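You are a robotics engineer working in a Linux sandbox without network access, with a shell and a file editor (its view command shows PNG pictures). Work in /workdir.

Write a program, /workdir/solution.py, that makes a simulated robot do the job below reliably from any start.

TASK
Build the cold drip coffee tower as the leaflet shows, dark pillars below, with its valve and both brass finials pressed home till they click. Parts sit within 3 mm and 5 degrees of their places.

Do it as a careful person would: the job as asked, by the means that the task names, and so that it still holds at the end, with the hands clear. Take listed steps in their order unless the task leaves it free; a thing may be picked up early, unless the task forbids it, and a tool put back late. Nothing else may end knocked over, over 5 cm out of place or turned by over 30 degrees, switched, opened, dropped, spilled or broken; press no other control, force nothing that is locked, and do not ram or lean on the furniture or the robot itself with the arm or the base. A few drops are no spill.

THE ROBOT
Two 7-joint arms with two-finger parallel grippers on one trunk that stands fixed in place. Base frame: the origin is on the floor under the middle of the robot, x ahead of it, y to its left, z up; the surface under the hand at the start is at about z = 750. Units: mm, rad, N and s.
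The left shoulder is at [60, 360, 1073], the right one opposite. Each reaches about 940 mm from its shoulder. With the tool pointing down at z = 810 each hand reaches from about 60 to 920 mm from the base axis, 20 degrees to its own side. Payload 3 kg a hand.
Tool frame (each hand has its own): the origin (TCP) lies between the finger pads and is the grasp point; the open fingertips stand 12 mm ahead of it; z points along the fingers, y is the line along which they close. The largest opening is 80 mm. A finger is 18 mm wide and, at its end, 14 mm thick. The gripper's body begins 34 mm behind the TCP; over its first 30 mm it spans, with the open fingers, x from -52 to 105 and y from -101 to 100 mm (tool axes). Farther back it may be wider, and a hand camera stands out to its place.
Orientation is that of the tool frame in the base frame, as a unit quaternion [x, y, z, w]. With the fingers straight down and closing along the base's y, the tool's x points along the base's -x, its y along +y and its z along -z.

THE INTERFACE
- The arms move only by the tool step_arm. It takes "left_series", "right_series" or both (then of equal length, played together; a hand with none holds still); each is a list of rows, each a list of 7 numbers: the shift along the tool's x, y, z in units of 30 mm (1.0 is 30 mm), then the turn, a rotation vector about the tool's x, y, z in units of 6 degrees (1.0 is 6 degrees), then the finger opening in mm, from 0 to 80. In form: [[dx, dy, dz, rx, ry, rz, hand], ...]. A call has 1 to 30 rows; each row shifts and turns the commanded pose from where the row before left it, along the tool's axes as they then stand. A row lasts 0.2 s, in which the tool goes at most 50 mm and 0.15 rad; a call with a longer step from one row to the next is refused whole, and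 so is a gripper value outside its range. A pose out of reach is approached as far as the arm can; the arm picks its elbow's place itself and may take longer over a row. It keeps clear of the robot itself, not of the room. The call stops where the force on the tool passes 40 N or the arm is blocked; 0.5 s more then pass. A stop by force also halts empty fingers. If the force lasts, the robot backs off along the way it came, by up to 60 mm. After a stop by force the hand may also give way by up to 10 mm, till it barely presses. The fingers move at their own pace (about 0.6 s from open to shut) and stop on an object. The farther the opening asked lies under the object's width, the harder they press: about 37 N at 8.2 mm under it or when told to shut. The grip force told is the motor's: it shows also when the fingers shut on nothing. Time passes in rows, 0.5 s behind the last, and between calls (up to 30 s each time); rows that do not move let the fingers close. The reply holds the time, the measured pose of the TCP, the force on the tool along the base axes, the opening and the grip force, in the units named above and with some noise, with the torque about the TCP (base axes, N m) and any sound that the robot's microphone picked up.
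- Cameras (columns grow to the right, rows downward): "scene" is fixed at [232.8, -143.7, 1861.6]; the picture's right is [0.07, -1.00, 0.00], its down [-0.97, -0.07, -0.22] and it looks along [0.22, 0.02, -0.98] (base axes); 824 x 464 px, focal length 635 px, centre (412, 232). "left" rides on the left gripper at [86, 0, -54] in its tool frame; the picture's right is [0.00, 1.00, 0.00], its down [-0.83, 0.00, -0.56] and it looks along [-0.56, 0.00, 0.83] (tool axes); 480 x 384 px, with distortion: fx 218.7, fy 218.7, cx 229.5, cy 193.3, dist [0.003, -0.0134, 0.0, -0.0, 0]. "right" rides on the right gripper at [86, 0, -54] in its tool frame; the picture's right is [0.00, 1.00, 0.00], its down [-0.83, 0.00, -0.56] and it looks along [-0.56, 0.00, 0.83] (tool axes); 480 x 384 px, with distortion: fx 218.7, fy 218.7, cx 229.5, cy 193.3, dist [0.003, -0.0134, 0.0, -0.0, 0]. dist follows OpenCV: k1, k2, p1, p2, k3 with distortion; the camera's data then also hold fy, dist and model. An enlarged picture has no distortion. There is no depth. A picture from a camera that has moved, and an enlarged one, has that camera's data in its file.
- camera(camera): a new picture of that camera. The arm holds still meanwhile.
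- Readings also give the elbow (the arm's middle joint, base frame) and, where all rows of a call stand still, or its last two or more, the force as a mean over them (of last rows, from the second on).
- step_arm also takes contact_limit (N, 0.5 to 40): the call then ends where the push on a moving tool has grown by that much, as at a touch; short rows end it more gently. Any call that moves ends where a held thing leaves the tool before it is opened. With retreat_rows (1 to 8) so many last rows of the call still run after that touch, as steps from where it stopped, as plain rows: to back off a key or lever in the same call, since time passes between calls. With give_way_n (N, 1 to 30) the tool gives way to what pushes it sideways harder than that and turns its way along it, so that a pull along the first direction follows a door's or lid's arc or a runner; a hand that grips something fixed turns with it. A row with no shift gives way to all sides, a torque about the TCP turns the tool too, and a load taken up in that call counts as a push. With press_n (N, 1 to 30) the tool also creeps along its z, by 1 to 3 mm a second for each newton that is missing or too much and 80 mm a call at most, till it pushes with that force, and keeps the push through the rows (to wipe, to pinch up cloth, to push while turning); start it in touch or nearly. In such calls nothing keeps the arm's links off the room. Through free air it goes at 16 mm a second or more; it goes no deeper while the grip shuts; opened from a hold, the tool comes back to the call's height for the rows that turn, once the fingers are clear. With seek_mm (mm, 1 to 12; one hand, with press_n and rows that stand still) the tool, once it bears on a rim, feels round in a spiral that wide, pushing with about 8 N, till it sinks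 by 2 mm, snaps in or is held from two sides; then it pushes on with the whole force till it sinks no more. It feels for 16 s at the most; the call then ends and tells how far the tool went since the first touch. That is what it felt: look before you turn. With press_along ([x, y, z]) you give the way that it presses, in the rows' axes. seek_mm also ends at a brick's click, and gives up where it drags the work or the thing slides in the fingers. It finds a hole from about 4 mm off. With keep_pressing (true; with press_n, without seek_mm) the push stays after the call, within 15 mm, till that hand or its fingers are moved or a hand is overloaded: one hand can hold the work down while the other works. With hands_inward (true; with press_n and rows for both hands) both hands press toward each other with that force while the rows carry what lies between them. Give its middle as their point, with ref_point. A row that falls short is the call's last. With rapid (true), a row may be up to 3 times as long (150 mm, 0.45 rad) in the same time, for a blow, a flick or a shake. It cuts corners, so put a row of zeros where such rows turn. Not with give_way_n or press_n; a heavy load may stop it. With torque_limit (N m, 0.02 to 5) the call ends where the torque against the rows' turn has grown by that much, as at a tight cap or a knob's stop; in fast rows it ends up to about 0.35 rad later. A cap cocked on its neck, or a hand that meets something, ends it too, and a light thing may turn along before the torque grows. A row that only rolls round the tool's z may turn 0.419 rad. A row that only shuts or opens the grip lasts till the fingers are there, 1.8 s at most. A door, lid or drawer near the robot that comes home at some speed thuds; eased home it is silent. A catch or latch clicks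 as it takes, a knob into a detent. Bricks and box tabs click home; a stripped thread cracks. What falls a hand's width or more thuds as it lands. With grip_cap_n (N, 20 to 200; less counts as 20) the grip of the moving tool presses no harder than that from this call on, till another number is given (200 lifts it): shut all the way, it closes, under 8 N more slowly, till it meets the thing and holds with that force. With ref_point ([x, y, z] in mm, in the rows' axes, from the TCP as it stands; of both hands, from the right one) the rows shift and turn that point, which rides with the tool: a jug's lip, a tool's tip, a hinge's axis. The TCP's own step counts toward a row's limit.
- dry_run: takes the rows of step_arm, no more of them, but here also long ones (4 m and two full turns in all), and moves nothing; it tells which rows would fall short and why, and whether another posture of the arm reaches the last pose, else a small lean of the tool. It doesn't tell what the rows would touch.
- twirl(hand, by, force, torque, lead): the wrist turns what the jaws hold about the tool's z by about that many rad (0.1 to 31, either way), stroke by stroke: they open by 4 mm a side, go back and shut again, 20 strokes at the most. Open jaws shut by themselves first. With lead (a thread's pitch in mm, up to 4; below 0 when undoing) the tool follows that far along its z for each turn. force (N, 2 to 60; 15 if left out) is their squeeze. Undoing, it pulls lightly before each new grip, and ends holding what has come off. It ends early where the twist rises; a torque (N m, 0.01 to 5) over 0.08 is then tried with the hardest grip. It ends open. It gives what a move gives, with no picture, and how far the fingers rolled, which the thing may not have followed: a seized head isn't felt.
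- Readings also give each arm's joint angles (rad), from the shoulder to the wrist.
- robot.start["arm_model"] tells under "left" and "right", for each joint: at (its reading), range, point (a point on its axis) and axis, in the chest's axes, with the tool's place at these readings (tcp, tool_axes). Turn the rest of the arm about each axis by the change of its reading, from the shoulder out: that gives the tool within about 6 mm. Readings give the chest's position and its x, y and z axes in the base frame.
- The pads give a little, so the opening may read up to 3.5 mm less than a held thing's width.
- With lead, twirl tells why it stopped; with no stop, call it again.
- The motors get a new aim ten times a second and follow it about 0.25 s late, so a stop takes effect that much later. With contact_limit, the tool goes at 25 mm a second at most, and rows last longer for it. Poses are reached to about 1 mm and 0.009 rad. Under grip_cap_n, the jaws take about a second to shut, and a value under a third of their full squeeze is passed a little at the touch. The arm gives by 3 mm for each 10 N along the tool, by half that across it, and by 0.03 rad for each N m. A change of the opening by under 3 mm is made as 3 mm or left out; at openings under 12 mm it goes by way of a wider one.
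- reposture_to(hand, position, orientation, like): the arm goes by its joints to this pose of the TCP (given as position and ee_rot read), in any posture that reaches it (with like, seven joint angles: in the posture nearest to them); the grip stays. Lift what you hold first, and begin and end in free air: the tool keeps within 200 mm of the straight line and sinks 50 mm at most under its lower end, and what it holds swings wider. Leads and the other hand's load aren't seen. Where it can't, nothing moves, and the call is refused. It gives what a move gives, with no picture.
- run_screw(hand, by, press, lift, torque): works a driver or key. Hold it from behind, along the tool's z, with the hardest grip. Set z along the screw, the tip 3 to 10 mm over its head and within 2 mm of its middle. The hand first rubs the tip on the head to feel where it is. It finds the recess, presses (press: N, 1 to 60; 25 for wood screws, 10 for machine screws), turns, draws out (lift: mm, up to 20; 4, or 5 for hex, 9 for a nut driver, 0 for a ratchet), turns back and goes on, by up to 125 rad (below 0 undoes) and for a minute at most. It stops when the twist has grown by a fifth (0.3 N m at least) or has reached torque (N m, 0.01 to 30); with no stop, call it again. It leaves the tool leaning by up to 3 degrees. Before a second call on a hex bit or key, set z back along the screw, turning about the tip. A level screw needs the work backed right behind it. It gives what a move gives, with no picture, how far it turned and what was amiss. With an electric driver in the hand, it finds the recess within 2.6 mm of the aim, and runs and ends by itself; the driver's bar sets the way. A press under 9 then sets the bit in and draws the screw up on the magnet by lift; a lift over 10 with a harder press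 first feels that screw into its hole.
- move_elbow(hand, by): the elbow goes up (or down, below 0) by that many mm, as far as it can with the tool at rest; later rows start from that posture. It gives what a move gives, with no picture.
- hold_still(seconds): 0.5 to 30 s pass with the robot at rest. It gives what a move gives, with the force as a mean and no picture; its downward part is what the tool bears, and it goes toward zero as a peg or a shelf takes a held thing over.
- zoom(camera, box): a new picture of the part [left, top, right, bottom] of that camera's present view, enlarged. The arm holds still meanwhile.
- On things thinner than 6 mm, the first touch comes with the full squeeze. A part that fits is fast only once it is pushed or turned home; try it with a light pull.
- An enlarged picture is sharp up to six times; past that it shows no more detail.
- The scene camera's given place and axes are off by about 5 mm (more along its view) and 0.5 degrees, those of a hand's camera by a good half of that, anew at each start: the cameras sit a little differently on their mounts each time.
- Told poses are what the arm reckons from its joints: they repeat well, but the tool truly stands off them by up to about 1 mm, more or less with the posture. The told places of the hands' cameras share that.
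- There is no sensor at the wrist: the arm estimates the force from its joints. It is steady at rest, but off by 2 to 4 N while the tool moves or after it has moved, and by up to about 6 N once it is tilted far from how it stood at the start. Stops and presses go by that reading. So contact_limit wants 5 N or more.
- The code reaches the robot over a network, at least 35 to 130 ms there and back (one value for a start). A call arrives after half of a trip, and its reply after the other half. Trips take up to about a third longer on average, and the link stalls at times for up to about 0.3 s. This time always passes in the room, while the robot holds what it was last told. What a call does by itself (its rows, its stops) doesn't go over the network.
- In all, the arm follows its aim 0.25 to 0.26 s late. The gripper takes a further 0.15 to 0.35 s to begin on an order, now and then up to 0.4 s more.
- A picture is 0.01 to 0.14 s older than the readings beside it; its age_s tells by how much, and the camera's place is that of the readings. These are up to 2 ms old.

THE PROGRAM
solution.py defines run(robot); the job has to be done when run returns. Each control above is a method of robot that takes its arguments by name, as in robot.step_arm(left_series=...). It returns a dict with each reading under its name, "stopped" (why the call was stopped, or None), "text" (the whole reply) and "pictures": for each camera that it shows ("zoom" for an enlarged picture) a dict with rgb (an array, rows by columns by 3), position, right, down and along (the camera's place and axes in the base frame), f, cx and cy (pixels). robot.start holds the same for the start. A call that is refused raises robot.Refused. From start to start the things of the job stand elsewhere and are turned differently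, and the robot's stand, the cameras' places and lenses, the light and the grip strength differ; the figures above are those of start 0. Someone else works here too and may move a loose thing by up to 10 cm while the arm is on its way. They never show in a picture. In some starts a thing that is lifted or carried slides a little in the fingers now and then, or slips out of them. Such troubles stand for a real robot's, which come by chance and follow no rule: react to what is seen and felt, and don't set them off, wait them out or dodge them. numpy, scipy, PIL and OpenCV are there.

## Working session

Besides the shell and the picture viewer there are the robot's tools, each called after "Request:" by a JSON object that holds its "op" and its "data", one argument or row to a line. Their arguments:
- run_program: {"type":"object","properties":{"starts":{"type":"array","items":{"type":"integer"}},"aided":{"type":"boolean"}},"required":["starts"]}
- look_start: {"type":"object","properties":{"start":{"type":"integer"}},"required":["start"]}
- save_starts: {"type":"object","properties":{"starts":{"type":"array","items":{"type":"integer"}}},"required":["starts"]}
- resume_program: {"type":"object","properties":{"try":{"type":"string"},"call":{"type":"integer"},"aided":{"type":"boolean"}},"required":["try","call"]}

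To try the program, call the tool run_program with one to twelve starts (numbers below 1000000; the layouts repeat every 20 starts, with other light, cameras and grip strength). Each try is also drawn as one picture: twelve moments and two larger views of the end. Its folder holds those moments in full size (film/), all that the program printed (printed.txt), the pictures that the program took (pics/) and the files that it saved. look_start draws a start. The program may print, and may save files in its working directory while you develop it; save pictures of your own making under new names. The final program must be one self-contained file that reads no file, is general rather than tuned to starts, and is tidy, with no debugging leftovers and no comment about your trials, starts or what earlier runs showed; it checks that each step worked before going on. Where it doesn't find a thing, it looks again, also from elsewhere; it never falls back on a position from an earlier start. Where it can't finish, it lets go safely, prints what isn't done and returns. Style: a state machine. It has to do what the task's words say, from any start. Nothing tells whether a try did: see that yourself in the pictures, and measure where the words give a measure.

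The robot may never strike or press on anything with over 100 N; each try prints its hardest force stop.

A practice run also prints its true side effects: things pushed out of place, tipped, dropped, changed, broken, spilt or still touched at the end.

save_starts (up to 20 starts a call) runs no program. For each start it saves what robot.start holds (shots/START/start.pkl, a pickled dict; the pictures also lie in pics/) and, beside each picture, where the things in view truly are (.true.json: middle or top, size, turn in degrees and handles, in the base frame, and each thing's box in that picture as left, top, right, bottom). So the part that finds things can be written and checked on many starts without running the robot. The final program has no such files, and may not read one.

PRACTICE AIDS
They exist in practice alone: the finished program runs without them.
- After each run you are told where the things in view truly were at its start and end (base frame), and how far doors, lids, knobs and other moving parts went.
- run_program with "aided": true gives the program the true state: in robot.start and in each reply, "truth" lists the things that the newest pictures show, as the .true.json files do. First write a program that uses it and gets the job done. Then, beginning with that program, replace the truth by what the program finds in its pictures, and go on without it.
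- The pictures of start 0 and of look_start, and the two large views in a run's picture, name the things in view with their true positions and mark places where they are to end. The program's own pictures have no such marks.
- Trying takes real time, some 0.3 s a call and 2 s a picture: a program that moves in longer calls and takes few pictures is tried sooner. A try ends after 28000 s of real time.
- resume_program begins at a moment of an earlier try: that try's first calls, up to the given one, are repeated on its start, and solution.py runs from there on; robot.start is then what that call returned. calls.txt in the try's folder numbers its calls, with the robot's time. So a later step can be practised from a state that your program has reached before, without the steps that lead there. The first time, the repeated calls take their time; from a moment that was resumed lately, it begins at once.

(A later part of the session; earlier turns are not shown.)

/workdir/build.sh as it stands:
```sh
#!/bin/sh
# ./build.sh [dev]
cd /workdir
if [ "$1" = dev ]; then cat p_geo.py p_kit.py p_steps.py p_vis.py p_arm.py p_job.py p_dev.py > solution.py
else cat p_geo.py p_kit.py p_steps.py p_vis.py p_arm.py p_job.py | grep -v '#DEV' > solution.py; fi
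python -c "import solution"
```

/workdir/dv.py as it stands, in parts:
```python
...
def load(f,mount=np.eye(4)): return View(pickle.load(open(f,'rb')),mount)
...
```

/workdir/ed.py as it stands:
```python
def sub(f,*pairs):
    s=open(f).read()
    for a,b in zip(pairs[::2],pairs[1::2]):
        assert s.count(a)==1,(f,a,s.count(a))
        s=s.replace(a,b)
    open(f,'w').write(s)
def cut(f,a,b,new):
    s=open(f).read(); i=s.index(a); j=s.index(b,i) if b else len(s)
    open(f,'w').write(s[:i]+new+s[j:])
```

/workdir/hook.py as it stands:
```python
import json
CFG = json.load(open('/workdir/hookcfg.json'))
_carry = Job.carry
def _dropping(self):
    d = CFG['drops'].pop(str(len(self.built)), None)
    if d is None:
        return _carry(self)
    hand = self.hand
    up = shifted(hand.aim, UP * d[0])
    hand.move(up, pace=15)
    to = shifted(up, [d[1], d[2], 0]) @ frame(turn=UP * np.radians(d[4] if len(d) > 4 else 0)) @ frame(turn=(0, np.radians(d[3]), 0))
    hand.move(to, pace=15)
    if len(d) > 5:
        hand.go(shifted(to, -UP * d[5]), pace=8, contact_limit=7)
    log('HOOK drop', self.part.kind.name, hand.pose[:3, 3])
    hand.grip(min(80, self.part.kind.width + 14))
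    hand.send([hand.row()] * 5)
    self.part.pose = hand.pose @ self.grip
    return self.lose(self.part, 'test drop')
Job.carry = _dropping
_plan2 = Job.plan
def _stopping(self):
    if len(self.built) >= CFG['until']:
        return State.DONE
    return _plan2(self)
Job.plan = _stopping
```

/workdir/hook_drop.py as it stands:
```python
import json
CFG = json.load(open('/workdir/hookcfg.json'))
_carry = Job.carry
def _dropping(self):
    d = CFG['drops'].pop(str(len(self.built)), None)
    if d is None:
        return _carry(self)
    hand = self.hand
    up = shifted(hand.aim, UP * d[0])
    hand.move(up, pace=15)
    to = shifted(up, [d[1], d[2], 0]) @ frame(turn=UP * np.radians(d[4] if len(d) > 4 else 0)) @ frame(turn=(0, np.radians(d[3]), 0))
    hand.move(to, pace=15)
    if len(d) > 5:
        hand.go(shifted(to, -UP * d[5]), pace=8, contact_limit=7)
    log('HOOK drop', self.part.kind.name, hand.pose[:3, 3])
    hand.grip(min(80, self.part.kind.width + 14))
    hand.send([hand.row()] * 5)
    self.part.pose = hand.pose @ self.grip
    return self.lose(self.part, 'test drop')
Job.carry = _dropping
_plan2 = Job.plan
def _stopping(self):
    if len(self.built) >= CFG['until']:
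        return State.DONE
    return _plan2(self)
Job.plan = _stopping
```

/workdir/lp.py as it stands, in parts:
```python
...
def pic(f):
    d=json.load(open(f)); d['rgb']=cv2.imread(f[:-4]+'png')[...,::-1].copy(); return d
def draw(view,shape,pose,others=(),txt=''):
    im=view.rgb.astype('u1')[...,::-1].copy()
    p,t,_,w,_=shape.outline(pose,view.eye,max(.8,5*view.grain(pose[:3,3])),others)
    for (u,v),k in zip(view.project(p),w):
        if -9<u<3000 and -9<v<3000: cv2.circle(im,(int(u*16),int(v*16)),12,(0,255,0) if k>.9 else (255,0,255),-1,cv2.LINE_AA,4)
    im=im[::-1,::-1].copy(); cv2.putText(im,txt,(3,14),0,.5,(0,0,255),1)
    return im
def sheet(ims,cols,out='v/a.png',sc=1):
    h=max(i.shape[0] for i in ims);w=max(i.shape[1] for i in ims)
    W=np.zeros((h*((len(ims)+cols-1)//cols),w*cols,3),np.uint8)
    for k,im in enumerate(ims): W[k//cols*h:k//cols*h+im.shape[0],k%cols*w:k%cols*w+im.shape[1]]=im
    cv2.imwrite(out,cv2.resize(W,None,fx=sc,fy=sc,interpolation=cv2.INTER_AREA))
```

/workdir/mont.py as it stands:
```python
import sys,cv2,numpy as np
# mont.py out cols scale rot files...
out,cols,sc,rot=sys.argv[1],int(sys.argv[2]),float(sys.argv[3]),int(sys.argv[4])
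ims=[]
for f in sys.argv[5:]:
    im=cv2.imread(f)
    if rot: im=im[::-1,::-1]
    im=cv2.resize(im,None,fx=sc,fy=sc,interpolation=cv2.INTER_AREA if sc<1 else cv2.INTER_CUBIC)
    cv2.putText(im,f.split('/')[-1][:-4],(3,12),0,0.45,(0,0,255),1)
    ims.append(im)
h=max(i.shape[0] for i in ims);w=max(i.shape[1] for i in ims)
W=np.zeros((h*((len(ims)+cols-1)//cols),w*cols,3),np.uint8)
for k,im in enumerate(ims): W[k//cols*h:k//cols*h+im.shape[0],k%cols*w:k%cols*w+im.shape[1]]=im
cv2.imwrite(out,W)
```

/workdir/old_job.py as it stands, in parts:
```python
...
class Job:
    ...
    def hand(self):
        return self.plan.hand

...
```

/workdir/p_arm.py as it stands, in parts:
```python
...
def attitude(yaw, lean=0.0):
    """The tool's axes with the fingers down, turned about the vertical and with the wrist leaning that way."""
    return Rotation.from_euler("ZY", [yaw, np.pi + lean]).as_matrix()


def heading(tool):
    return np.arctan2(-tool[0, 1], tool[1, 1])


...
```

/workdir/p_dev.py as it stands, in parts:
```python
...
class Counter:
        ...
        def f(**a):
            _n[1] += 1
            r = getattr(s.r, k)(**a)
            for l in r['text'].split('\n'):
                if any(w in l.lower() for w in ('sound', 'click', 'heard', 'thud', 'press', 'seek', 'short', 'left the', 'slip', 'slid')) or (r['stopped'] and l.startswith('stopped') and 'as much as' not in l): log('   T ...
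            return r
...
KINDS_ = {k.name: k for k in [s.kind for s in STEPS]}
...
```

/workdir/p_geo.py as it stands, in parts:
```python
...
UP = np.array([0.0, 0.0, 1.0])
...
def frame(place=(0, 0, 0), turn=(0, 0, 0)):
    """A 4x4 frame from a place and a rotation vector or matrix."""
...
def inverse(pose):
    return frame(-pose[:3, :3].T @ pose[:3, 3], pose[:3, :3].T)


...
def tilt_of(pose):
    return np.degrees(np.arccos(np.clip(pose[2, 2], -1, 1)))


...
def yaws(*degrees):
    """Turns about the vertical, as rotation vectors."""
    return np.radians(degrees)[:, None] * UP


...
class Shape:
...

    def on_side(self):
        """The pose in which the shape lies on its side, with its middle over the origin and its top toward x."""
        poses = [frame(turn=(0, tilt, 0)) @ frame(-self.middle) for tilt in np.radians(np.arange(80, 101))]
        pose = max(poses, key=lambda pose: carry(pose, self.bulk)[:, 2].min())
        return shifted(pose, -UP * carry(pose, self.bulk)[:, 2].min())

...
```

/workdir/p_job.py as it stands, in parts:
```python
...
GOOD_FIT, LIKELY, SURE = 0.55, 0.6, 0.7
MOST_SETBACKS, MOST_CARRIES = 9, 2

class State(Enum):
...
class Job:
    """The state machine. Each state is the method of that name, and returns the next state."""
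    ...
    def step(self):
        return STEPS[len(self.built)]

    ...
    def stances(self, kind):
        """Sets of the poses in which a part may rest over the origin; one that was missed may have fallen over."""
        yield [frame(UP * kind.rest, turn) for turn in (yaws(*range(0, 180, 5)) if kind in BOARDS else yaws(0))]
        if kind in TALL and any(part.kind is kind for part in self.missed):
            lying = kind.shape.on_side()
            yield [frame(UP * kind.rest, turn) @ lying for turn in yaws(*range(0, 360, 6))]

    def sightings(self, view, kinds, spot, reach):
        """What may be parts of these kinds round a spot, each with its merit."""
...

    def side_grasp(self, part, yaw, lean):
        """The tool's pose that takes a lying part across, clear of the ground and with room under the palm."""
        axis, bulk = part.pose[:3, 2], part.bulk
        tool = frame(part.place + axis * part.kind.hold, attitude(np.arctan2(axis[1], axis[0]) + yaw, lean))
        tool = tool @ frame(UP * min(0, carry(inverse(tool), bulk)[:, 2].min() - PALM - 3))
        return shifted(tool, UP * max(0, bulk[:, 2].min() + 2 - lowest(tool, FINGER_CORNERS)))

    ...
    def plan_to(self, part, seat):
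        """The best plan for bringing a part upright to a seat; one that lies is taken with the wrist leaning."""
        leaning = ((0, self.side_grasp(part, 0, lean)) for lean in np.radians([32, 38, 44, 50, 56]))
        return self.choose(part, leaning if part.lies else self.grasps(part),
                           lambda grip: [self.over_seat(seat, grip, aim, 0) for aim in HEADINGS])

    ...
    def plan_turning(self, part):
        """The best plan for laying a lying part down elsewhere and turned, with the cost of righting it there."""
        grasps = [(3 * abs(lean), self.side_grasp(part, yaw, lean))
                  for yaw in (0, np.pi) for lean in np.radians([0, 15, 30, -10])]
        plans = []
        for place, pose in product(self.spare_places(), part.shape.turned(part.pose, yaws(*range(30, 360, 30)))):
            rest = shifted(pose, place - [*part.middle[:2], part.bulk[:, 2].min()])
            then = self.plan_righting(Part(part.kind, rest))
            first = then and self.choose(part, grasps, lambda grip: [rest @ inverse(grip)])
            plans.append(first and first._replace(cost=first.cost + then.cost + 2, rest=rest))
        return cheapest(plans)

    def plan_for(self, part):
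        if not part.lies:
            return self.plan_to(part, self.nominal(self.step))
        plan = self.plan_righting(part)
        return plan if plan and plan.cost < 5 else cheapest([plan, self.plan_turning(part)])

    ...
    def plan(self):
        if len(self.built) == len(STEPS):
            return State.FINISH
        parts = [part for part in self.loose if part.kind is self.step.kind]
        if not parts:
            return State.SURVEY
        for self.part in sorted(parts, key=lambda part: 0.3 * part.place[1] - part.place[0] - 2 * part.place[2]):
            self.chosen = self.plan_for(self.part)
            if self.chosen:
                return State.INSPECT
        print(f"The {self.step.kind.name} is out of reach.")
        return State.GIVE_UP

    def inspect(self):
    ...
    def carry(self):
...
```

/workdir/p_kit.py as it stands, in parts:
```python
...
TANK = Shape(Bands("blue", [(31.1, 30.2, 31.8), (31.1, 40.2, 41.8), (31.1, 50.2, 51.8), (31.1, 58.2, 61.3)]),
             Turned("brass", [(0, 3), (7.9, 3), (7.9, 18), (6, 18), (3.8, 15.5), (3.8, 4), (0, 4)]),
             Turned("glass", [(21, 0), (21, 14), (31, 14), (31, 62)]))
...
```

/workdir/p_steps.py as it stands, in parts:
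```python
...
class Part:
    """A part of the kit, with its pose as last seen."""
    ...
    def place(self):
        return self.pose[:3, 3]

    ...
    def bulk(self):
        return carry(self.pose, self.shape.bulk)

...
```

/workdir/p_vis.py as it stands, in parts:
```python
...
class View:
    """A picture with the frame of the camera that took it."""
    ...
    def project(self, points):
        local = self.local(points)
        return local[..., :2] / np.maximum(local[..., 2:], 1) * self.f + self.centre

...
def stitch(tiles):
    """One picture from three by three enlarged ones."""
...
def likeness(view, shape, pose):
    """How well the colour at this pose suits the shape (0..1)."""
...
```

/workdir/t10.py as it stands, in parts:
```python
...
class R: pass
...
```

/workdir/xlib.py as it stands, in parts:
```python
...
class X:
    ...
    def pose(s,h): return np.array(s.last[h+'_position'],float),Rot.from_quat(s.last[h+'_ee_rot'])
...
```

```bash
cd /workdir; grep -v -E "\] (both|low|board|guide| at | near|width)" runs/028_start25/log.txt | cut -c1-170
```

```text
[189] hover 0.93 [-0.16 -0.08  0.14] 0.93 0.11
[189] == brew cylinder right -0.00 0.00 -0.00
[192] hover 0.94 [0.01 0.32 0.23] 0.94 0.12
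[200] HOOK drop brew cylinder [ 578.9 -310.7  822.3]
[203] SETBACK test drop
[213]   found brew cylinder 0.83 [ 535.06 -311.36  754.  ]
[216] hover 0.93 [-0.49 -0.32 -0.09] 0.93 0.08
[216] == brew cylinder right -0.00 0.00 0.00
[219] hover 0.95 [0.18 0.06 0.08] 0.95 0.11
[227] held 0.95 [ 0.18 -0.16  0.52] [ 0.14 -0.   -0.  ] 42.50
[232]  rim [0. 0.] [0.21 0.32 9.7 ] [ 1.  -0.1  0.9] 
[238] check 0.84 [0.11 0.09 0.32] 0.06
[240] hover 0.84 [ 0.4   0.63 -0.36] 0.84 0.21
[240] == coffee filter right 0.00 0.00 -0.00
[243] hover 0.78 [ 0.11 -0.02  0.16] 0.78 0.33
[251] HOOK drop coffee filter [ 505.3 -313.2  832.2]
[254] SETBACK test drop
[264]   found coffee filter 0.80 [ 500.98 -309.94  771.9 ]
[267] hover 0.75 [-2.3   1.93 -1.33] 0.75 85.86
[267] == coffee filter right 141.69 100.86 -8.31 cost 8.13 [457.58  54.58 771.7 ]
[270] hover 0.75 [-0.09 -0.22 -0.07] 0.75 85.57
[279] set down [0.39 0.91 0.12] [ 4.3 -2.2  1.4]
[285] hover 0.75 [ 1.8   4.22 -0.98] 0.75 86.11
[285] == coffee filter left 170.73 42.11 -0.00 cost 5.10 [513.03   0.14 803.54]
[288] hover 0.77 [-0.8  -0.14  0.08] 0.77 86.08
[298] set down [-1.58  0.54 -0.25] [-1.   1.7  2.1]
[302] hover 0.89 [-2.08  0.82 -1.01] 0.89 0.22
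[302] == coffee filter left 0.00 0.00 -0.00
[305] hover 0.09 [17.66 -9.52 -0.02] 0.09 0.22
[306] SETBACK the coffee filter is not where it was
[316]   found coffee filter 0.83 [540.87 -66.97 754.  ]
[319] hover 0.86 [ 4.15 -1.16 -3.37] 0.86 0.27
[319] == coffee filter right 0.00 0.00 -0.00
[322] hover 0.90 [ 0.65  0.09 -1.28] 0.90 0.43
[330] held 0.87 [ 0.01 -0.59  0.66] [ 0.13  0.36 -0.  ] 40.00
[336]  rim [0. 0.] [ 0.36  0.1  34.74] [2.6 1.  0.4] 
[342] check 0.89 [ 1.14 -0.54 -0.24] 0.63
[347] hover 0.77 [ 0.76  0.33 -0.54] 0.77 0.02
[347] == drip spreader left 45.00 0.00 0.00
[350] hover 0.84 [-0.01  0.08  0.15] 0.84 0.03
[358] held 0.76 [0.38 0.28 0.56] [ 0.   -0.73 -0.  ] 40.00
[364]  rim [0. 0.] [-0.51 -0.07  1.7 ] [-0.5  0.4  2.1] 
[370] check 0.79 [-0.51  0.15 -0.29] 0.24
[374] hover 0.89 [-0.04  0.1   0.08] 0.89 0.05
[374] == pale pillar left 30.00 0.00 0.00
[377] hover 0.92 [0.01 0.23 0.16] 0.92 0.04
[385] HOOK drop pale pillar [558.6 192.6 849.1]
[388] SETBACK test drop
[398]   found pale pillar 0.92 [591.26 184.23 764.81]
[402] hover 0.97 [ 0.91  0.07 -0.36] 0.97 90.03
[402] == pale pillar left -167.23 46.03 -0.00 cost 38.06 [506.43   0.11 820.  ]
[405] hover 1.00 [ 0.01 -0.27 -0.12] 1.00 90.03
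[408] touch [-0.4  -1.16  4.17]
[408] SETBACK the fingers don't get down to the pale pillar
[415] hover 0.97 [-0.5   0.58  0.06] 0.97 90.02
[415] == pale pillar right -167.16 46.02 0.00 cost 39.85 [506.43   0.11 820.  ]
[418] hover 0.99 [ 0.26 -0.62  0.  ] 0.99 90.02
[421] touch [-0.4   0.62  4.47]
[421] SETBACK the fingers don't get down to the pale pillar
[428] hover 0.97 [ 0.67  0.38 -0.18] 0.97 90.04
[428] == pale pillar left -167.17 34.04 0.00 cost 40.54 [507.14   0.11 820.  ]
[431] hover 1.00 [-0.06  0.   -0.11] 1.00 90.04
[434] touch [ 0.   -0.02  9.5 ]
[434] SETBACK the fingers don't get down to the pale pillar
[438] hover 0.97 [-0.28 -0.12 -0.06] 0.97 90.05
[438] == pale pillar left -167.21 46.05 0.00 cost 41.06 [506.43   0.11 820.  ]
[441] hover 0.99 [-0.18 -0.27 -0.07] 0.99 90.05
[444] touch [-0.19 -0.24  4.55]
[444] SETBACK the fingers don't get down to the pale pillar
[451] hover 0.98 [-0.5   0.21 -0.06] 0.98 90.04
[451] == pale pillar right -167.11 34.04 -0.00 cost 42.36 [507.14   0.11 820.  ]
[454] hover 0.99 [0.32 0.03 0.25] 0.99 90.03
[457] touch [-0.64  0.04  9.88]
[457] SETBACK the fingers don't get down to the pale pillar
[461] hover 0.96 [-0.09  0.48 -0.12] 0.96 90.02
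[461] == pale pillar right -167.16 46.02 -0.00 cost 42.86 [506.43   0.11 820.  ]
[464] hover 0.99 [ 0.19 -0.38  0.05] 0.99 90.02
[467] touch [-0.54  0.92  4.68]
[467] SETBACK the fingers don't get down to the pale pillar
[474] hover 0.98 [ 0.46  0.49 -0.07] 0.98 90.03
[474] == pale pillar left -167.18 34.03 -0.00 cost 43.54 [507.14   0.11 820.  ]
[477] hover 1.00 [-0.39 -0.54  0.12] 1.00 90.03
[480] touch [ 0.55 -0.91  9.32]
[480] SETBACK the fingers don't get down to the pale pillar
[484] hover 0.98 [-0.03  0.25 -0.12] 0.98 90.04
[484] == pale pillar left -167.19 46.04 -0.00 cost 44.06 [506.43   0.11 820.  ]
[487] hover 0.99 [-0.13 -0.1  -0.18] 0.99 90.05
[490] touch [-1.21 -1.13  3.58]
[498] set down [-1.04  0.3   0.06] [-3.   1.9  2.1]
[502] hover 0.91 [-0.91  0.95 -0.34] 0.91 0.05
[502] == pale pillar left 0.00 0.00 0.00
[505] hover 0.94 [ 0.11 -0.25 -0.33] 0.94 0.14
[513] held 0.96 [ 0.27 -0.48 -0.02] [ 0.46  0.15 -0.  ] 20.00
[519]  rim [0. 0.] [-0.06 -0.32  8.93] [-0.5  0.1  0.3] 
[525] check 0.96 [-0.54  0.21 -0.25] 0.61
[528] hover 0.90 [ 0.38 -0.81  0.12] 0.90 0.09
[528] == pale pillar left 0.00 0.00 0.00
[531] hover 0.95 [0.75 0.1  0.01] 0.95 0.12
[539] held 0.96 [0.31 0.19 0.21] [ 0.86 -0.1   0.  ] 20.00
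[545]  rim [0. 0.] [0.28 0.12 9.56] [-1.5 -0.5  0.9] 
[551] check 0.96 [-0.06  0.01  0.2 ] 0.05
[553] hover 0.94 [ 0.79  0.34 -0.33] 0.94 0.04
[553] == deck left -0.92 0.00 2.56
[556] hover 0.98 [0.98 0.07 0.17] 0.98 0.09
[563]    TEXT stopped in row 6 (left hand): the held thing left the tool; the commanded pose is now the measured one [[510.4, 325.3, 965.7]]
[563] SETBACK a move was stopped (stopped in row 6 (left hand): the held thing left the tool; the commanded pose is now the measured one)
[565] SETBACK the deck slipped out of the fingers
[575]   found deck 0.94 [510.86 361.83 761.  ]
[577] hover 0.96 [ 0.6  -0.36 -0.26] 0.96 0.03
[577] == deck left -0.40 0.00 2.56
[580] hover 0.98 [ 0.33  0.33 -0.18] 0.98 0.10
[588] held 0.96 [ 0.29  1.14 -0.02] [-0.02  0.03  0.03] 53.60
[595]  rim [0. 0.] [ 0.48  0.12 18.7 ] [-0.1 -0.4  0.1] 
[601] check 0.97 [ 0.39  0.11 -0.21] 0.23
[604] hover 0.88 [ 0.94 -0.41 -0.81] 0.88 0.06
[604] == finial left -30.00 0.00 0.00
[607] hover 0.95 [ 0.73 -0.19 -0.55] 0.95 0.07
[615] HOOK drop finial [465.  362.7 824.9]
[618] SETBACK test drop
[628]   found finial 0.97 [468.21 388.97 763.84]
[631] hover 0.92 [ 0.14 -0.11 -0.55] 0.92 88.00
[631] == finial left -19.13 44.00 0.00 cost 4.69 [654.81  62.67 971.29]
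[634] hover 0.93 [ 0.42  0.15 -0.71] 0.93 88.01
[642] held 0.94 [-0.19  0.33  0.37] [ 0.41 -0.05 -0.39] 19.60
[648]  rim [0. 0.] [ 0.37  0.05 13.99] [-2.4  2.3  0.2] STOP
[650]  rim [1.26 0.34] [0.43 1.09 9.98] [-1.8  2.4  0.7] 
[654]  pressed 16 [-0.68  0.65  2.24] [-1.2  2.3 -0.2] False
[655]    TEXT heard: snap [[658.5, 62.3, 971.8]]
[656]  pressed 22 [-0.89 -0.2   0.37] [-1.9  3.1 -0.3] True
[657]  centred [0.41 0.15 0.17] [-2.2  3.3 -0.7]
[661] check 0.96 [-1.18 -0.13 -0.16] 0.41
[663] hover 0.86 [ 6.85  6.81 -0.74] 0.86 0.16
[663] == finial left 0.00 0.00 0.00
[666] hover 0.96 [ 0.87 -0.06 -0.03] 0.96 0.13
[673] HOOK drop finial [481.8 390.8 894.4]
[674]    TEXT heard: thud [[482.5, 391.1, 894.2]]
[676] SETBACK test drop
[686]   found finial 0.88 [491.01 392.33 754.  ]
[689] hover 0.90 [ 0.92  0.   -0.79] 0.90 0.08
[689] == finial left 0.00 0.00 0.00
[692] hover 0.96 [ 0.92  0.14 -0.48] 0.96 0.07
[700] held 0.94 [-0.14  0.48 -0.33] [ 0.24  0.28 -0.  ] 20.00
[706]  rim [0. 0.] [ 0.38 -0.05  9.42] [0.  0.9 0.7] 
[710]  pressed 16 [ 0.31 -0.51  0.42] [0.4 0.2 3.7] False
[712]  pressed 22 [-0.29 -0.67 -3.18] [0.8 0.7 2.5] False
[713]    TEXT heard: snap [[667.3, -62.6, 966.2]]
[714]  pressed 30 [ 0.36 -0.77 -4.48] [ 1.4 -0.3  5.4] True
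[715]  centred [ 0.16 -0.31 -4.38] [ 1.5 -1.1  5.6]
[719] check 0.94 [ 0.12 -0.68 -0.49] 0.69
```

```bash
cd /workdir; python - <<'E'
from ed import *
sub('p_job.py','''    def side_grasp(self, part, yaw, lean):''','''    def side_grasp(self, part, hold, yaw, lean):''',
'''part.place + axis * part.kind.hold, attitude(''','''part.place + axis * hold, attitude(''',
'''leaning = ((0, self.side_grasp(part, 0, lean)) for lean''','''leaning = ((0, self.side_grasp(part, part.kind.hold, 0, lean)) for lean''',
'''        grasps = [(3 * abs(lean), self.side_grasp(part, yaw, lean))
                  for yaw in (0, np.pi) for lean in np.radians([0, 15, 30, -10])]
''','''        holds = (part.kind.hold, 5) if part.kind in (dark, pale) else (part.kind.hold,)
        grasps = [(3 * abs(lean), self.side_grasp(part, hold, yaw, lean))
                  for hold, yaw, lean in product(holds, (0, np.pi), np.radians([0, 15, 30, -10]))]
''',
'''        for self.part in sorted(parts, key=lambda part: 0.3 * part.place[1] - part.place[0] - 2 * part.place[2]):
            self.chosen = self.plan_for(self.part)
            if self.chosen:
                return State.INSPECT
        print(f"The {self.step.kind.name} is out of reach.")
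        return State.GIVE_UP
''','''        options = []
        for self.part in sorted(parts, key=lambda part: 0.3 * part.place[1] - part.place[0] - 2 * part.place[2]):
            plan = self.plan_for(self.part)
            if plan:
                options.append((max(plan.cost, FAIR_COST), self.part, plan))
        if not options:
            print(f"The {self.step.kind.name} is out of reach.")
            return State.GIVE_UP
        _, self.part, self.chosen = min(options, key=lambda option: option[0])
        return State.INSPECT
''',
'''MOST_SETBACKS, MOST_CARRIES = 9, 2''','''FAIR_COST = 15  # of two like parts the farther goes first, unless its plan costs more
MOST_SETBACKS, MOST_CARRIES = 9, 2''')
E
cat > t13.py <<'E'
# offline: plan for a stored state with a modified part
from t10 import *
import time
np.set_printoptions(precision=1,suppress=True)
def job_at(path):
    d=pickle.load(open(path,'rb')); r=R(); r.start=d['start']; r.Refused=Exception; j=Job(r)
    j.loose,j.built=([Part(S.KINDS_[n],p) for n,p in d[k]] for k in ('loose','built')); return j
if __name__=='__main__':
    j=job_at(sys.argv[1])
    for p in j.loose:
        if p.kind is j.step.kind:
            j.part=p; t=time.time(); c=j.plan_for(p); tool=p.pose@inverse(c.grip)
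            print(p.place,p.lies,round(c.cost,1),c.hand.side,tool[:3,3],round(np.degrees(heading(tool))),round(180-tilt_of(tool)),None if c.rest is None else round(tilt_of(c.rest)),round(time.time()-t,1))
E
rm -f hook.py; ./build.sh dev; python t13.py runs/028_start25/st398.pkl; python t13.py runs/027_start25/st188.pkl; python t10.py | head -5
```

```text
[530.1 256.8 753.5] False 3.4 left [530.1 256.8 823.5] 0 0 None 0.0
[591.3 184.2 764.8] True 8.2 left [586.4 183.1 769.9] 13 15 90 20.2
[691.7 339.3 764.8] True 13.7 left [695.4 335.9 768. ] -44 0 90 4.9
 0 n=16 
 1 n=16 catc:l x289, filt:r l15, fini:l l15, fini:l l20, cove:r l10, 
 2 n=16 deck:l e-88, deck:l e-88, 
 3 n=16 catc:r l10, filt:r l15, fini:l l20, fini:l l25 c10, valv:r x189, cove:r l15, 
 4 n=16 catc:r l10, filt:r l15, fini:l l20 c9, fini:l l25 c10, valv:r x169, cove:r l10, 
```

```bash
cd /workdir; cp hook_drop.py hook.py; echo '{"drops":{"14":[70,-20,40,55,0,45],"15":[110,0,60,-30,20,60],"16":[130,20,50,20]},"until":18}' > hookcfg.json
echo /workdir/runs/026_start25/st406.pkl > resume.txt; ./build.sh dev
```

```text
(no output)
```

Request:
{"op": "resume_program", "data": {
  "try": "026_start25",
  "call": 406
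}}

```text
start 25: the program ran to its end; ended at 1118 s after 192 calls; force stops 0; side effects: none; picture: runs/029_start25/film.png
truly, at the start (base frame, mm): drip tower foot middle [663.0, 0.0, 766.0], turned -87.0 degrees; tower deck middle [594.0, 371.0, 766.0], turned -91.0 degrees; tower deck middle [510.0, 372.0, 766.0], turned -91.0 degrees; long dark pillar middle [596.0, 255.0, 812.0], turned -91.0 degrees; long dark pillar middle [594.0, 191.0, 812.0], turned -91.0 degrees; short pale pillar middle [530.0, 256.0, 802.0], turned -91.0 degrees; short pale pillar middle [528.0, 192.0, 802.0], turned -91.0 degrees; white drip spreader middle [455.0, 197.0, 762.0], turned -91.0 degrees; glass carafe middle [576.0, -212.0, 786.0], turned -89.0 degrees; black drip catcher middle [472.0, -214.0, 762.0], turned -89.0 degrees; glass brew cylinder middle [578.0, -311.0, 782.0], turned -89.0 degrees; steel coffee filter middle [474.0, -314.0, 778.0], turned -89.0 degrees; glass water tank middle [580.0, -415.0, 785.0], turned -89.0 degrees; wooden tank cover middle [476.0, -418.0, 765.0], turned -89.0 degrees; brass finial middle [445.0, 423.0, 767.0], turned -91.0 degrees; brass finial middle [444.0, 361.0, 767.0], turned -91.0 degrees
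truly, at the end (base frame, mm): drip tower foot middle [663.0, 0.0, 766.0], turned -87.0 degrees; tower deck middle [663.0, 0.0, 863.0], turned -87.0 degrees; tower deck middle [510.0, 366.0, 766.0], turned -91.0 degrees; long dark pillar middle [666.0, -62.0, 824.0], turned -91.0 degrees; long dark pillar middle [660.0, 62.0, 824.0], turned -125.0 degrees; short pale pillar middle [666.0, -62.0, 916.0], turned -90.0 degrees; short pale pillar middle [660.0, 61.0, 916.0], turned -117.0 degrees; white drip spreader middle [455.0, 197.0, 762.0], turned -91.0 degrees; glass carafe middle [663.0, 0.0, 798.0], turned -91.0 degrees; black drip catcher middle [663.0, 0.0, 831.0], turned -59.0 degrees; glass brew cylinder middle [662.0, 0.0, 882.0], turned -89.0 degrees; steel coffee filter middle [662.0, 1.0, 894.0], turned -88.0 degrees; glass water tank middle [448.0, -363.0, 785.0], turned 83.0 degrees; wooden tank cover middle [476.0, -418.0, 765.0], turned -89.0 degrees; brass finial middle [666.0, -62.0, 964.0], turned -92.0 degrees; brass finial middle [660.0, 61.0, 964.0], turned -59.0 degrees
Step 15: test drop.
Step 15: a move was stopped (stopped in row 4 (right hand): the held thing left the tool; the commanded pose is now the measured one).
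Step 15: the water tank slipped out of the fingers.
The water tank is not to be found.
Not done: water tank, valve, tank cover.
```

```bash
cd /workdir; grep -v -E "\] (both|low|board|guide| at | near|width)" runs/029_start25/log.txt | cut -c1-170
```

```text
[409] hover 0.95 [ 0.07 -0.26 -0.65] 0.95 0.07
[409] == water tank right -0.00 0.00 0.00
[412] hover 0.97 [-0.23  0.36  0.29] 0.97 0.10
[420] HOOK drop water tank [ 561.7 -375.   831.6]
[423] SETBACK test drop
[455]   found water tank 0.74 [ 534.31 -373.68  785.03]
[457] hover 0.88 [-0.68  0.23 -0.8 ] 0.88 89.93
[457] == water tank right -2.66 89.93 57.34 cost 6.14 [498.09  67.91 780.58]
[460] hover 0.86 [-0.14  0.09  0.47] 0.86 89.92
[467]    TEXT stopped in row 4 (right hand): the held thing left the tool; the commanded pose is now the measured one [[584.2, -376.6, 941.4]]
[467] SETBACK a move was stopped (stopped in row 4 (right hand): the held thing left the tool; the commanded pose is now the measured one)
[469] SETBACK the water tank slipped out of the fingers
```

```bash
cd /workdir; ls runs/029_start25/pan*; python mont.py v/m.png 3 0.42 0 $(ls runs/029_start25/pan* | head -6)
```

```text
runs/029_start25/pan433.jpg
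runs/029_start25/pan444.jpg
runs/029_start25/pan455.jpg
runs/029_start25/pan479.jpg
runs/029_start25/pan490.jpg
runs/029_start25/pan501.jpg
runs/029_start25/pan511.jpg
runs/029_start25/pan522.jpg
runs/029_start25/pan533.jpg
runs/029_start25/pan543.jpg
runs/029_start25/pan554.jpg
runs/029_start25/pan565.jpg
runs/029_start25/pan575.jpg
runs/029_start25/pan586.jpg
runs/029_start25/pan597.jpg
```

View /workdir/v/m.png

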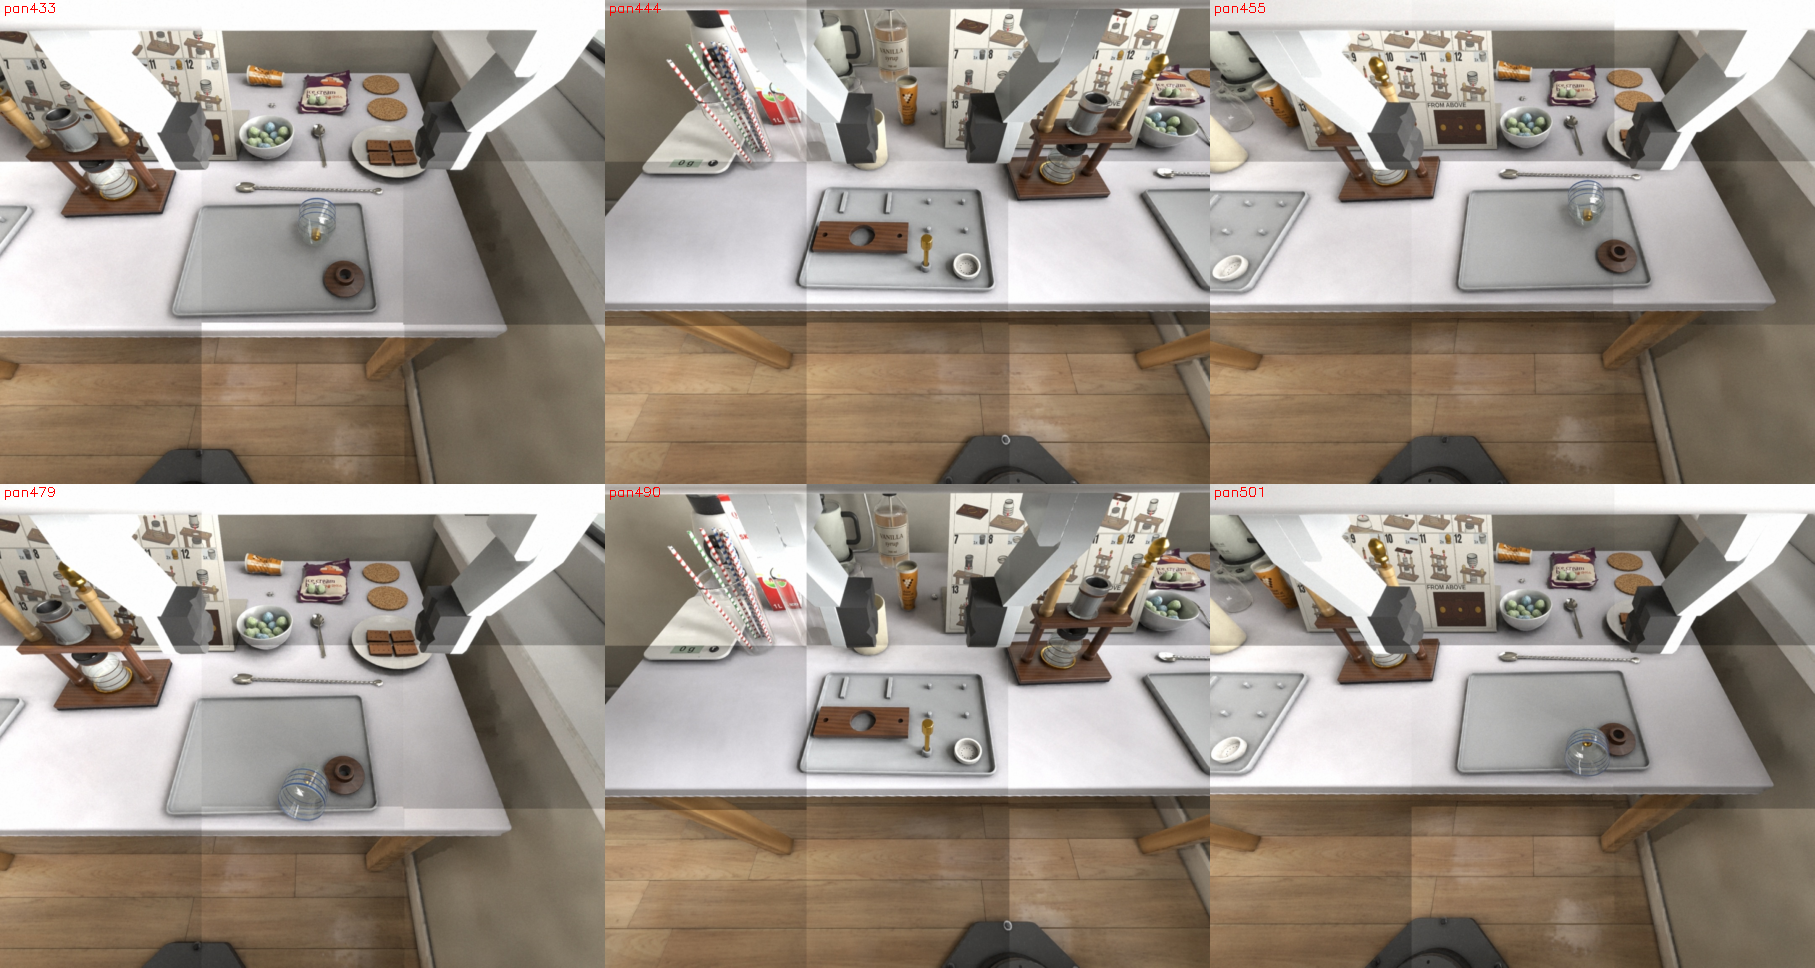

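```bash
cd /workdir; cat lp.py; ls runs/029_start25/pics | head -5; ls runs/029_start25/st*; sed -n 1,3p runs/029_start25/calls.txt; tail -3 runs/029_start25/calls.txt | cut -c1-200
```

```text
# load the pictures of a run by the dev call number
import json,glob,cv2,numpy as np,pickle
import solution as S
from solution import *
def pics(run):
    calls=[l.split() for l in open(run+'/calls.txt') if l[0].isdigit()]
    nums=[int(c[0]) for c in calls if c[3]=='zoom']
    fs=sorted(glob.glob(run+'/pics/*_zoom.json'),key=lambda f:int(f.split('/')[-1].split('_')[0]))
    assert len(fs)==len(nums),(len(fs),len(nums))
    return dict(zip(nums,fs))
def pic(f):
    d=json.load(open(f)); d['rgb']=cv2.imread(f[:-4]+'png')[...,::-1].copy(); return d
def draw(view,shape,pose,others=(),txt=''):
    im=view.rgb.astype('u1')[...,::-1].copy()
    p,t,_,w,_=shape.outline(pose,view.eye,max(.8,5*view.grain(pose[:3,3])),others)
    for (u,v),k in zip(view.project(p),w):
        if -9<u<3000 and -9<v<3000: cv2.circle(im,(int(u*16),int(v*16)),12,(0,255,0) if k>.9 else (255,0,255),-1,cv2.LINE_AA,4)
    im=im[::-1,::-1].copy(); cv2.putText(im,txt,(3,14),0,.5,(0,0,255),1)
    return im
def sheet(ims,cols,out='v/a.png',sc=1):
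    h=max(i.shape[0] for i in ims);w=max(i.shape[1] for i in ims)
    W=np.zeros((h*((len(ims)+cols-1)//cols),w*cols,3),np.uint8)
    for k,im in enumerate(ims): W[k//cols*h:k//cols*h+im.shape[0],k%cols*w:k%cols*w+im.shape[1]]=im
    cv2.imwrite(out,cv2.resize(W,None,fx=sc,fy=sc,interpolation=cv2.INTER_AREA))
447_zoom.json
447_zoom.png
451_zoom.json
451_zoom.png
454_zoom.json
runs/029_start25/st406.pkl
runs/029_start25/st455.pkl
1 2.6 s step_arm
2 5.0 s step_arm
3 5.1 s zoom
596 1085.9 s zoom
597 1086.0 s zoom
598 1118.0 s step_arm
```

```bash
cd /workdir; rm -f hook.py; cat > t14.py <<'E'
from lp import *
from t13 import job_at
import sys
np.set_printoptions(precision=2,suppress=True)
def pics2(run):
    calls=[l.split() for l in open(run+'/calls.txt') if l[0].isdigit()]
    nums=[int(c[0]) for c in calls if c[3]=='zoom']
    fs=sorted(glob.glob(run+'/pics/*_zoom.json'),key=lambda f:int(f.split('/')[-1].split('_')[0]))
    return dict(zip(nums[-len(fs):],fs))
def pan(run,n,mount):
    P=pics2(run); return View(stitch([pic(P[k]) for k in range(n-8,n+1)]),mount)
if __name__=='__main__':
    run='runs/029_start25'; d=pickle.load(open(run+'/st406.pkl','rb')); j=job_at(run+'/st406.pkl')
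    t=[p for p in j.loose if p.kind is tank][0]; j.loose.remove(t); j.missed=[t]; ims=[]
    for n,spot in ((433,(560,-375,750)),(455,(560,-375,750)),(479,(450,-360,750)),(501,(450,-360,750))):
        v=pan(run,n,d['hands'][1][2])
        s=sorted(j.sightings(v,[tank],np.array(spot,float),160),key=lambda s:-s[0])[:3]
        for m,p in s: print(n,round(m,2),p.middle,round(tilt_of(p.pose)),round(likeness(v,TANK,p.pose),2),p.pose[:3,2])
        p=s[0][1]; im=draw(v,TANK,p.pose); u,w=(v.size-v.project(np.array([*spot[:2],785.]))).astype(int); ims.append(cv2.resize(im[w-120:w+120,u-120:u+120],None,fx=2,fy=2))
    sheet(ims,4)
E
python t14.py
```

```text
433 0.74 [ 564.67 -375.74  785.03] 90 1.0 [ 1.   -0.07  0.  ]
433 0.66 [ 594.72 -375.62  785.03] 90 0.98 [-1.    0.03 -0.  ]
433 0.36 [ 562.6  -375.2   784.63] 0 0.64 [ 0. -0.  1.]
455 0.74 [ 564.88 -375.59  785.03] 90 1.0 [ 1.   -0.06  0.  ]
455 0.68 [ 594.86 -378.6   785.03] 90 1.0 [-1.    0.06 -0.  ]
455 0.45 [ 754.44 -198.42  785.03] 90 0.96 [ 0.11 -0.99 -0.  ]
479 0.43 [ 432.7  -357.76  785.03] 90 0.9 [ 0.95 -0.31  0.  ]
479 0.3 [ 455.04 -379.51  785.03] 90 0.77 [-0.86  0.51  0.  ]
479 0.26 [ 445.03 -399.7   784.63] 0 0.73 [-0. -0.  1.]
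501 0.52 [ 432.02 -360.    784.63] 0 0.79 [0. 0. 1.]
501 0.43 [ 452.3  -365.1   785.03] 90 0.84 [-0.97  0.22  0.  ]
501 0.37 [ 450.58 -400.52  784.63] 0 0.78 [0. 0. 1.]
```

View /workdir/v/a.png

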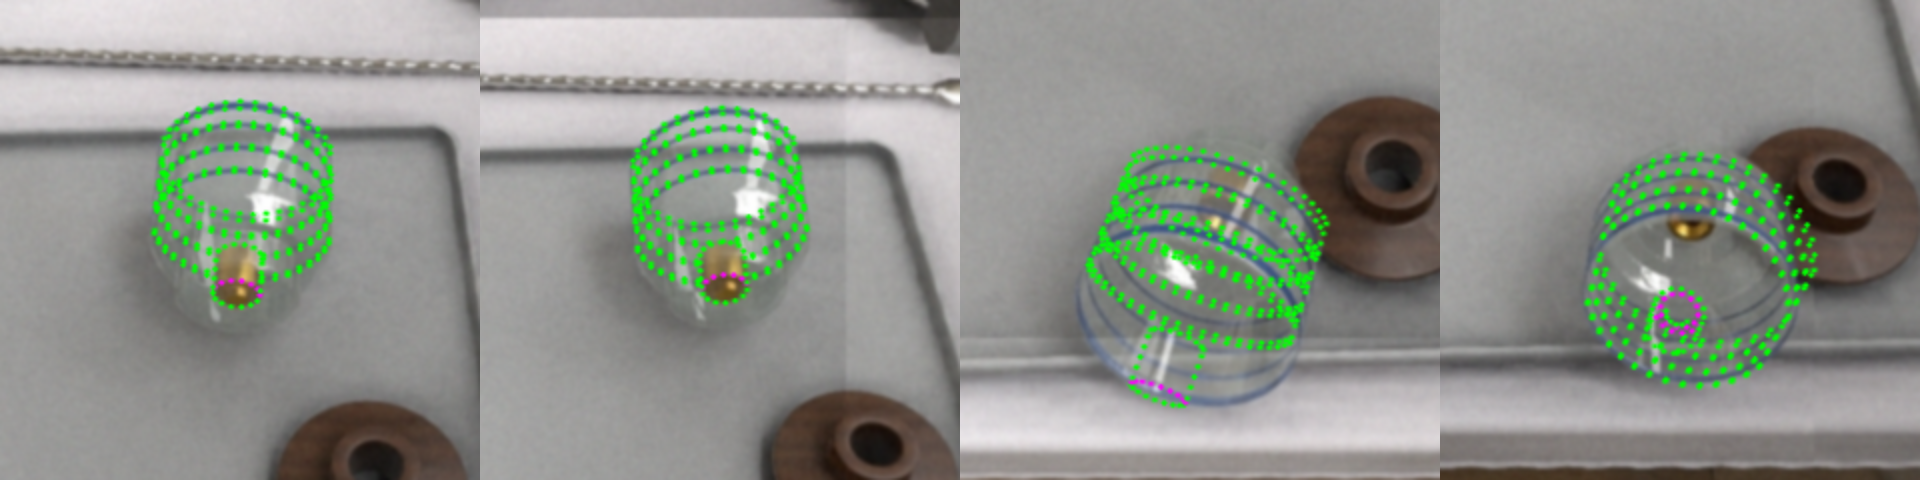

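```bash
cd /workdir; python - <<'E'
from ed import *
sub('p_geo.py','''    def on_side(self):
        """The pose in which the shape lies on its side, with its middle over the origin and its top toward x."""
        poses = [frame(turn=(0, tilt, 0)) @ frame(-self.middle) for tilt in np.radians(np.arange(80, 101))]
        pose = max(poses, key=lambda pose: carry(pose, self.bulk)[:, 2].min())
''','''    def on_side(self, propped):
        """The pose in which the shape lies over the origin with its top toward x, and one end propped up by so much."""
        poses = [frame(turn=(0, tilt, 0)) @ frame(-self.middle) for tilt in np.radians(np.arange(80, 101))]
        pose = max(poses, key=lambda pose: carry(pose, self.bulk)[:, 2].min())
        pose = frame(turn=(0, propped / np.ptp(self.bulk[:, 2]), 0)) @ pose
''')
sub('p_job.py','''            lying = kind.shape.on_side()
            yield [frame(UP * kind.rest, turn) @ lying for turn in yaws(*range(0, 360, 6))]
''','''            for lying in map(kind.shape.on_side, (0, -9, 9)):
                yield [frame(UP * kind.rest, turn) @ lying for turn in yaws(*range(0, 360, 6))]
''')
E
./build.sh dev; time python t14.py
```

```text
433 0.74 [ 564.67 -375.74  785.03] 90 1.0 [ 1.   -0.07  0.  ]
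433 0.66 [ 594.72 -375.62  785.03] 90 0.98 [-1.    0.03 -0.  ]
433 0.48 [ 559.27 -375.61  789.18] 99 0.76 [ 0.99 -0.06 -0.16]
455 0.74 [ 564.88 -375.59  785.03] 90 1.0 [ 1.   -0.06  0.  ]
455 0.68 [ 594.86 -378.6   785.03] 90 1.0 [-1.    0.06 -0.  ]
455 0.55 [ 599.58 -377.5   789.18] 99 0.98 [-0.99 -0.01 -0.16]
479 0.47 [ 450.12 -362.28  786.83] 81 0.87 [-0.97  0.2   0.16]
479 0.43 [ 432.7  -357.76  785.03] 90 0.9 [ 0.95 -0.31  0.  ]
479 0.38 [ 415.08 -352.81  789.18] 99 0.62 [ 0.94 -0.3  -0.16]
501 0.53 [ 452.34 -362.9   786.83] 81 0.84 [-0.97  0.2   0.16]
501 0.52 [ 432.02 -360.    784.63] 0 0.79 [0. 0. 1.]
501 0.43 [ 452.3  -365.1   785.03] 90 0.84 [-0.97  0.22  0.  ]
real	2m49.282s
user	2m48.814s
sys	0m0.790s
```

View /workdir/v/a.png

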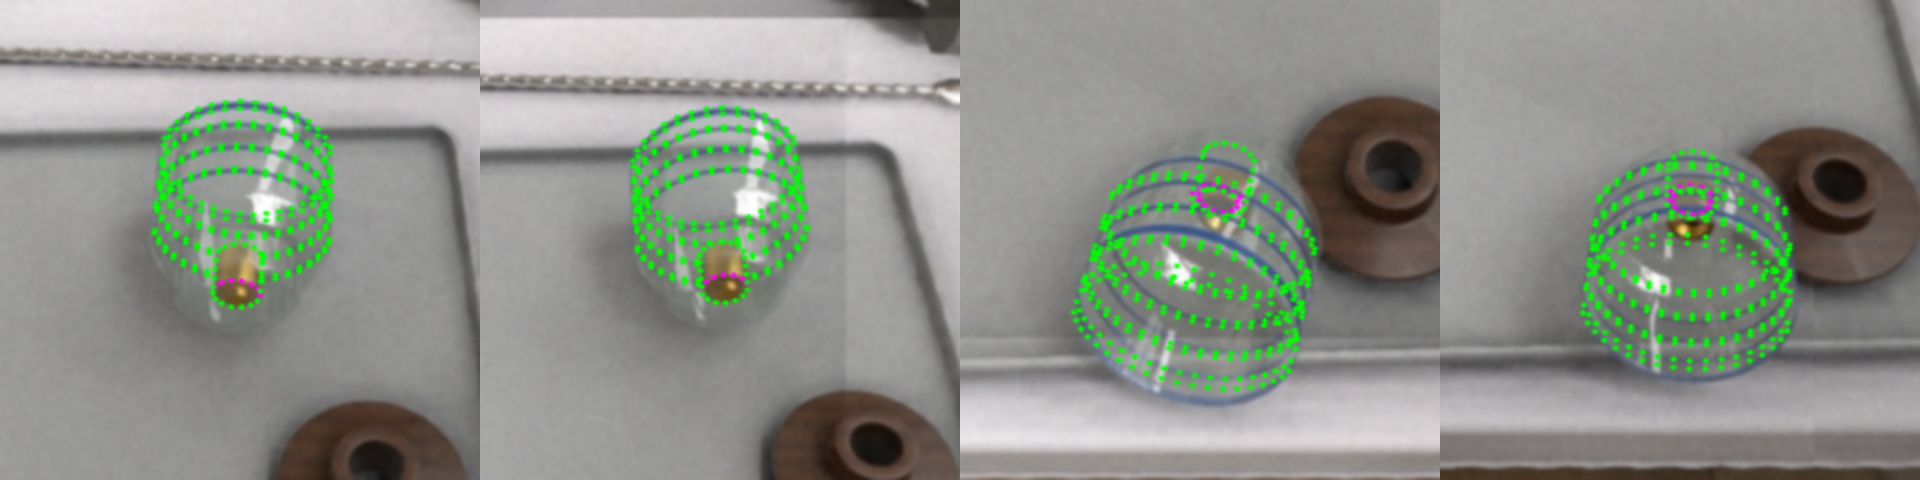

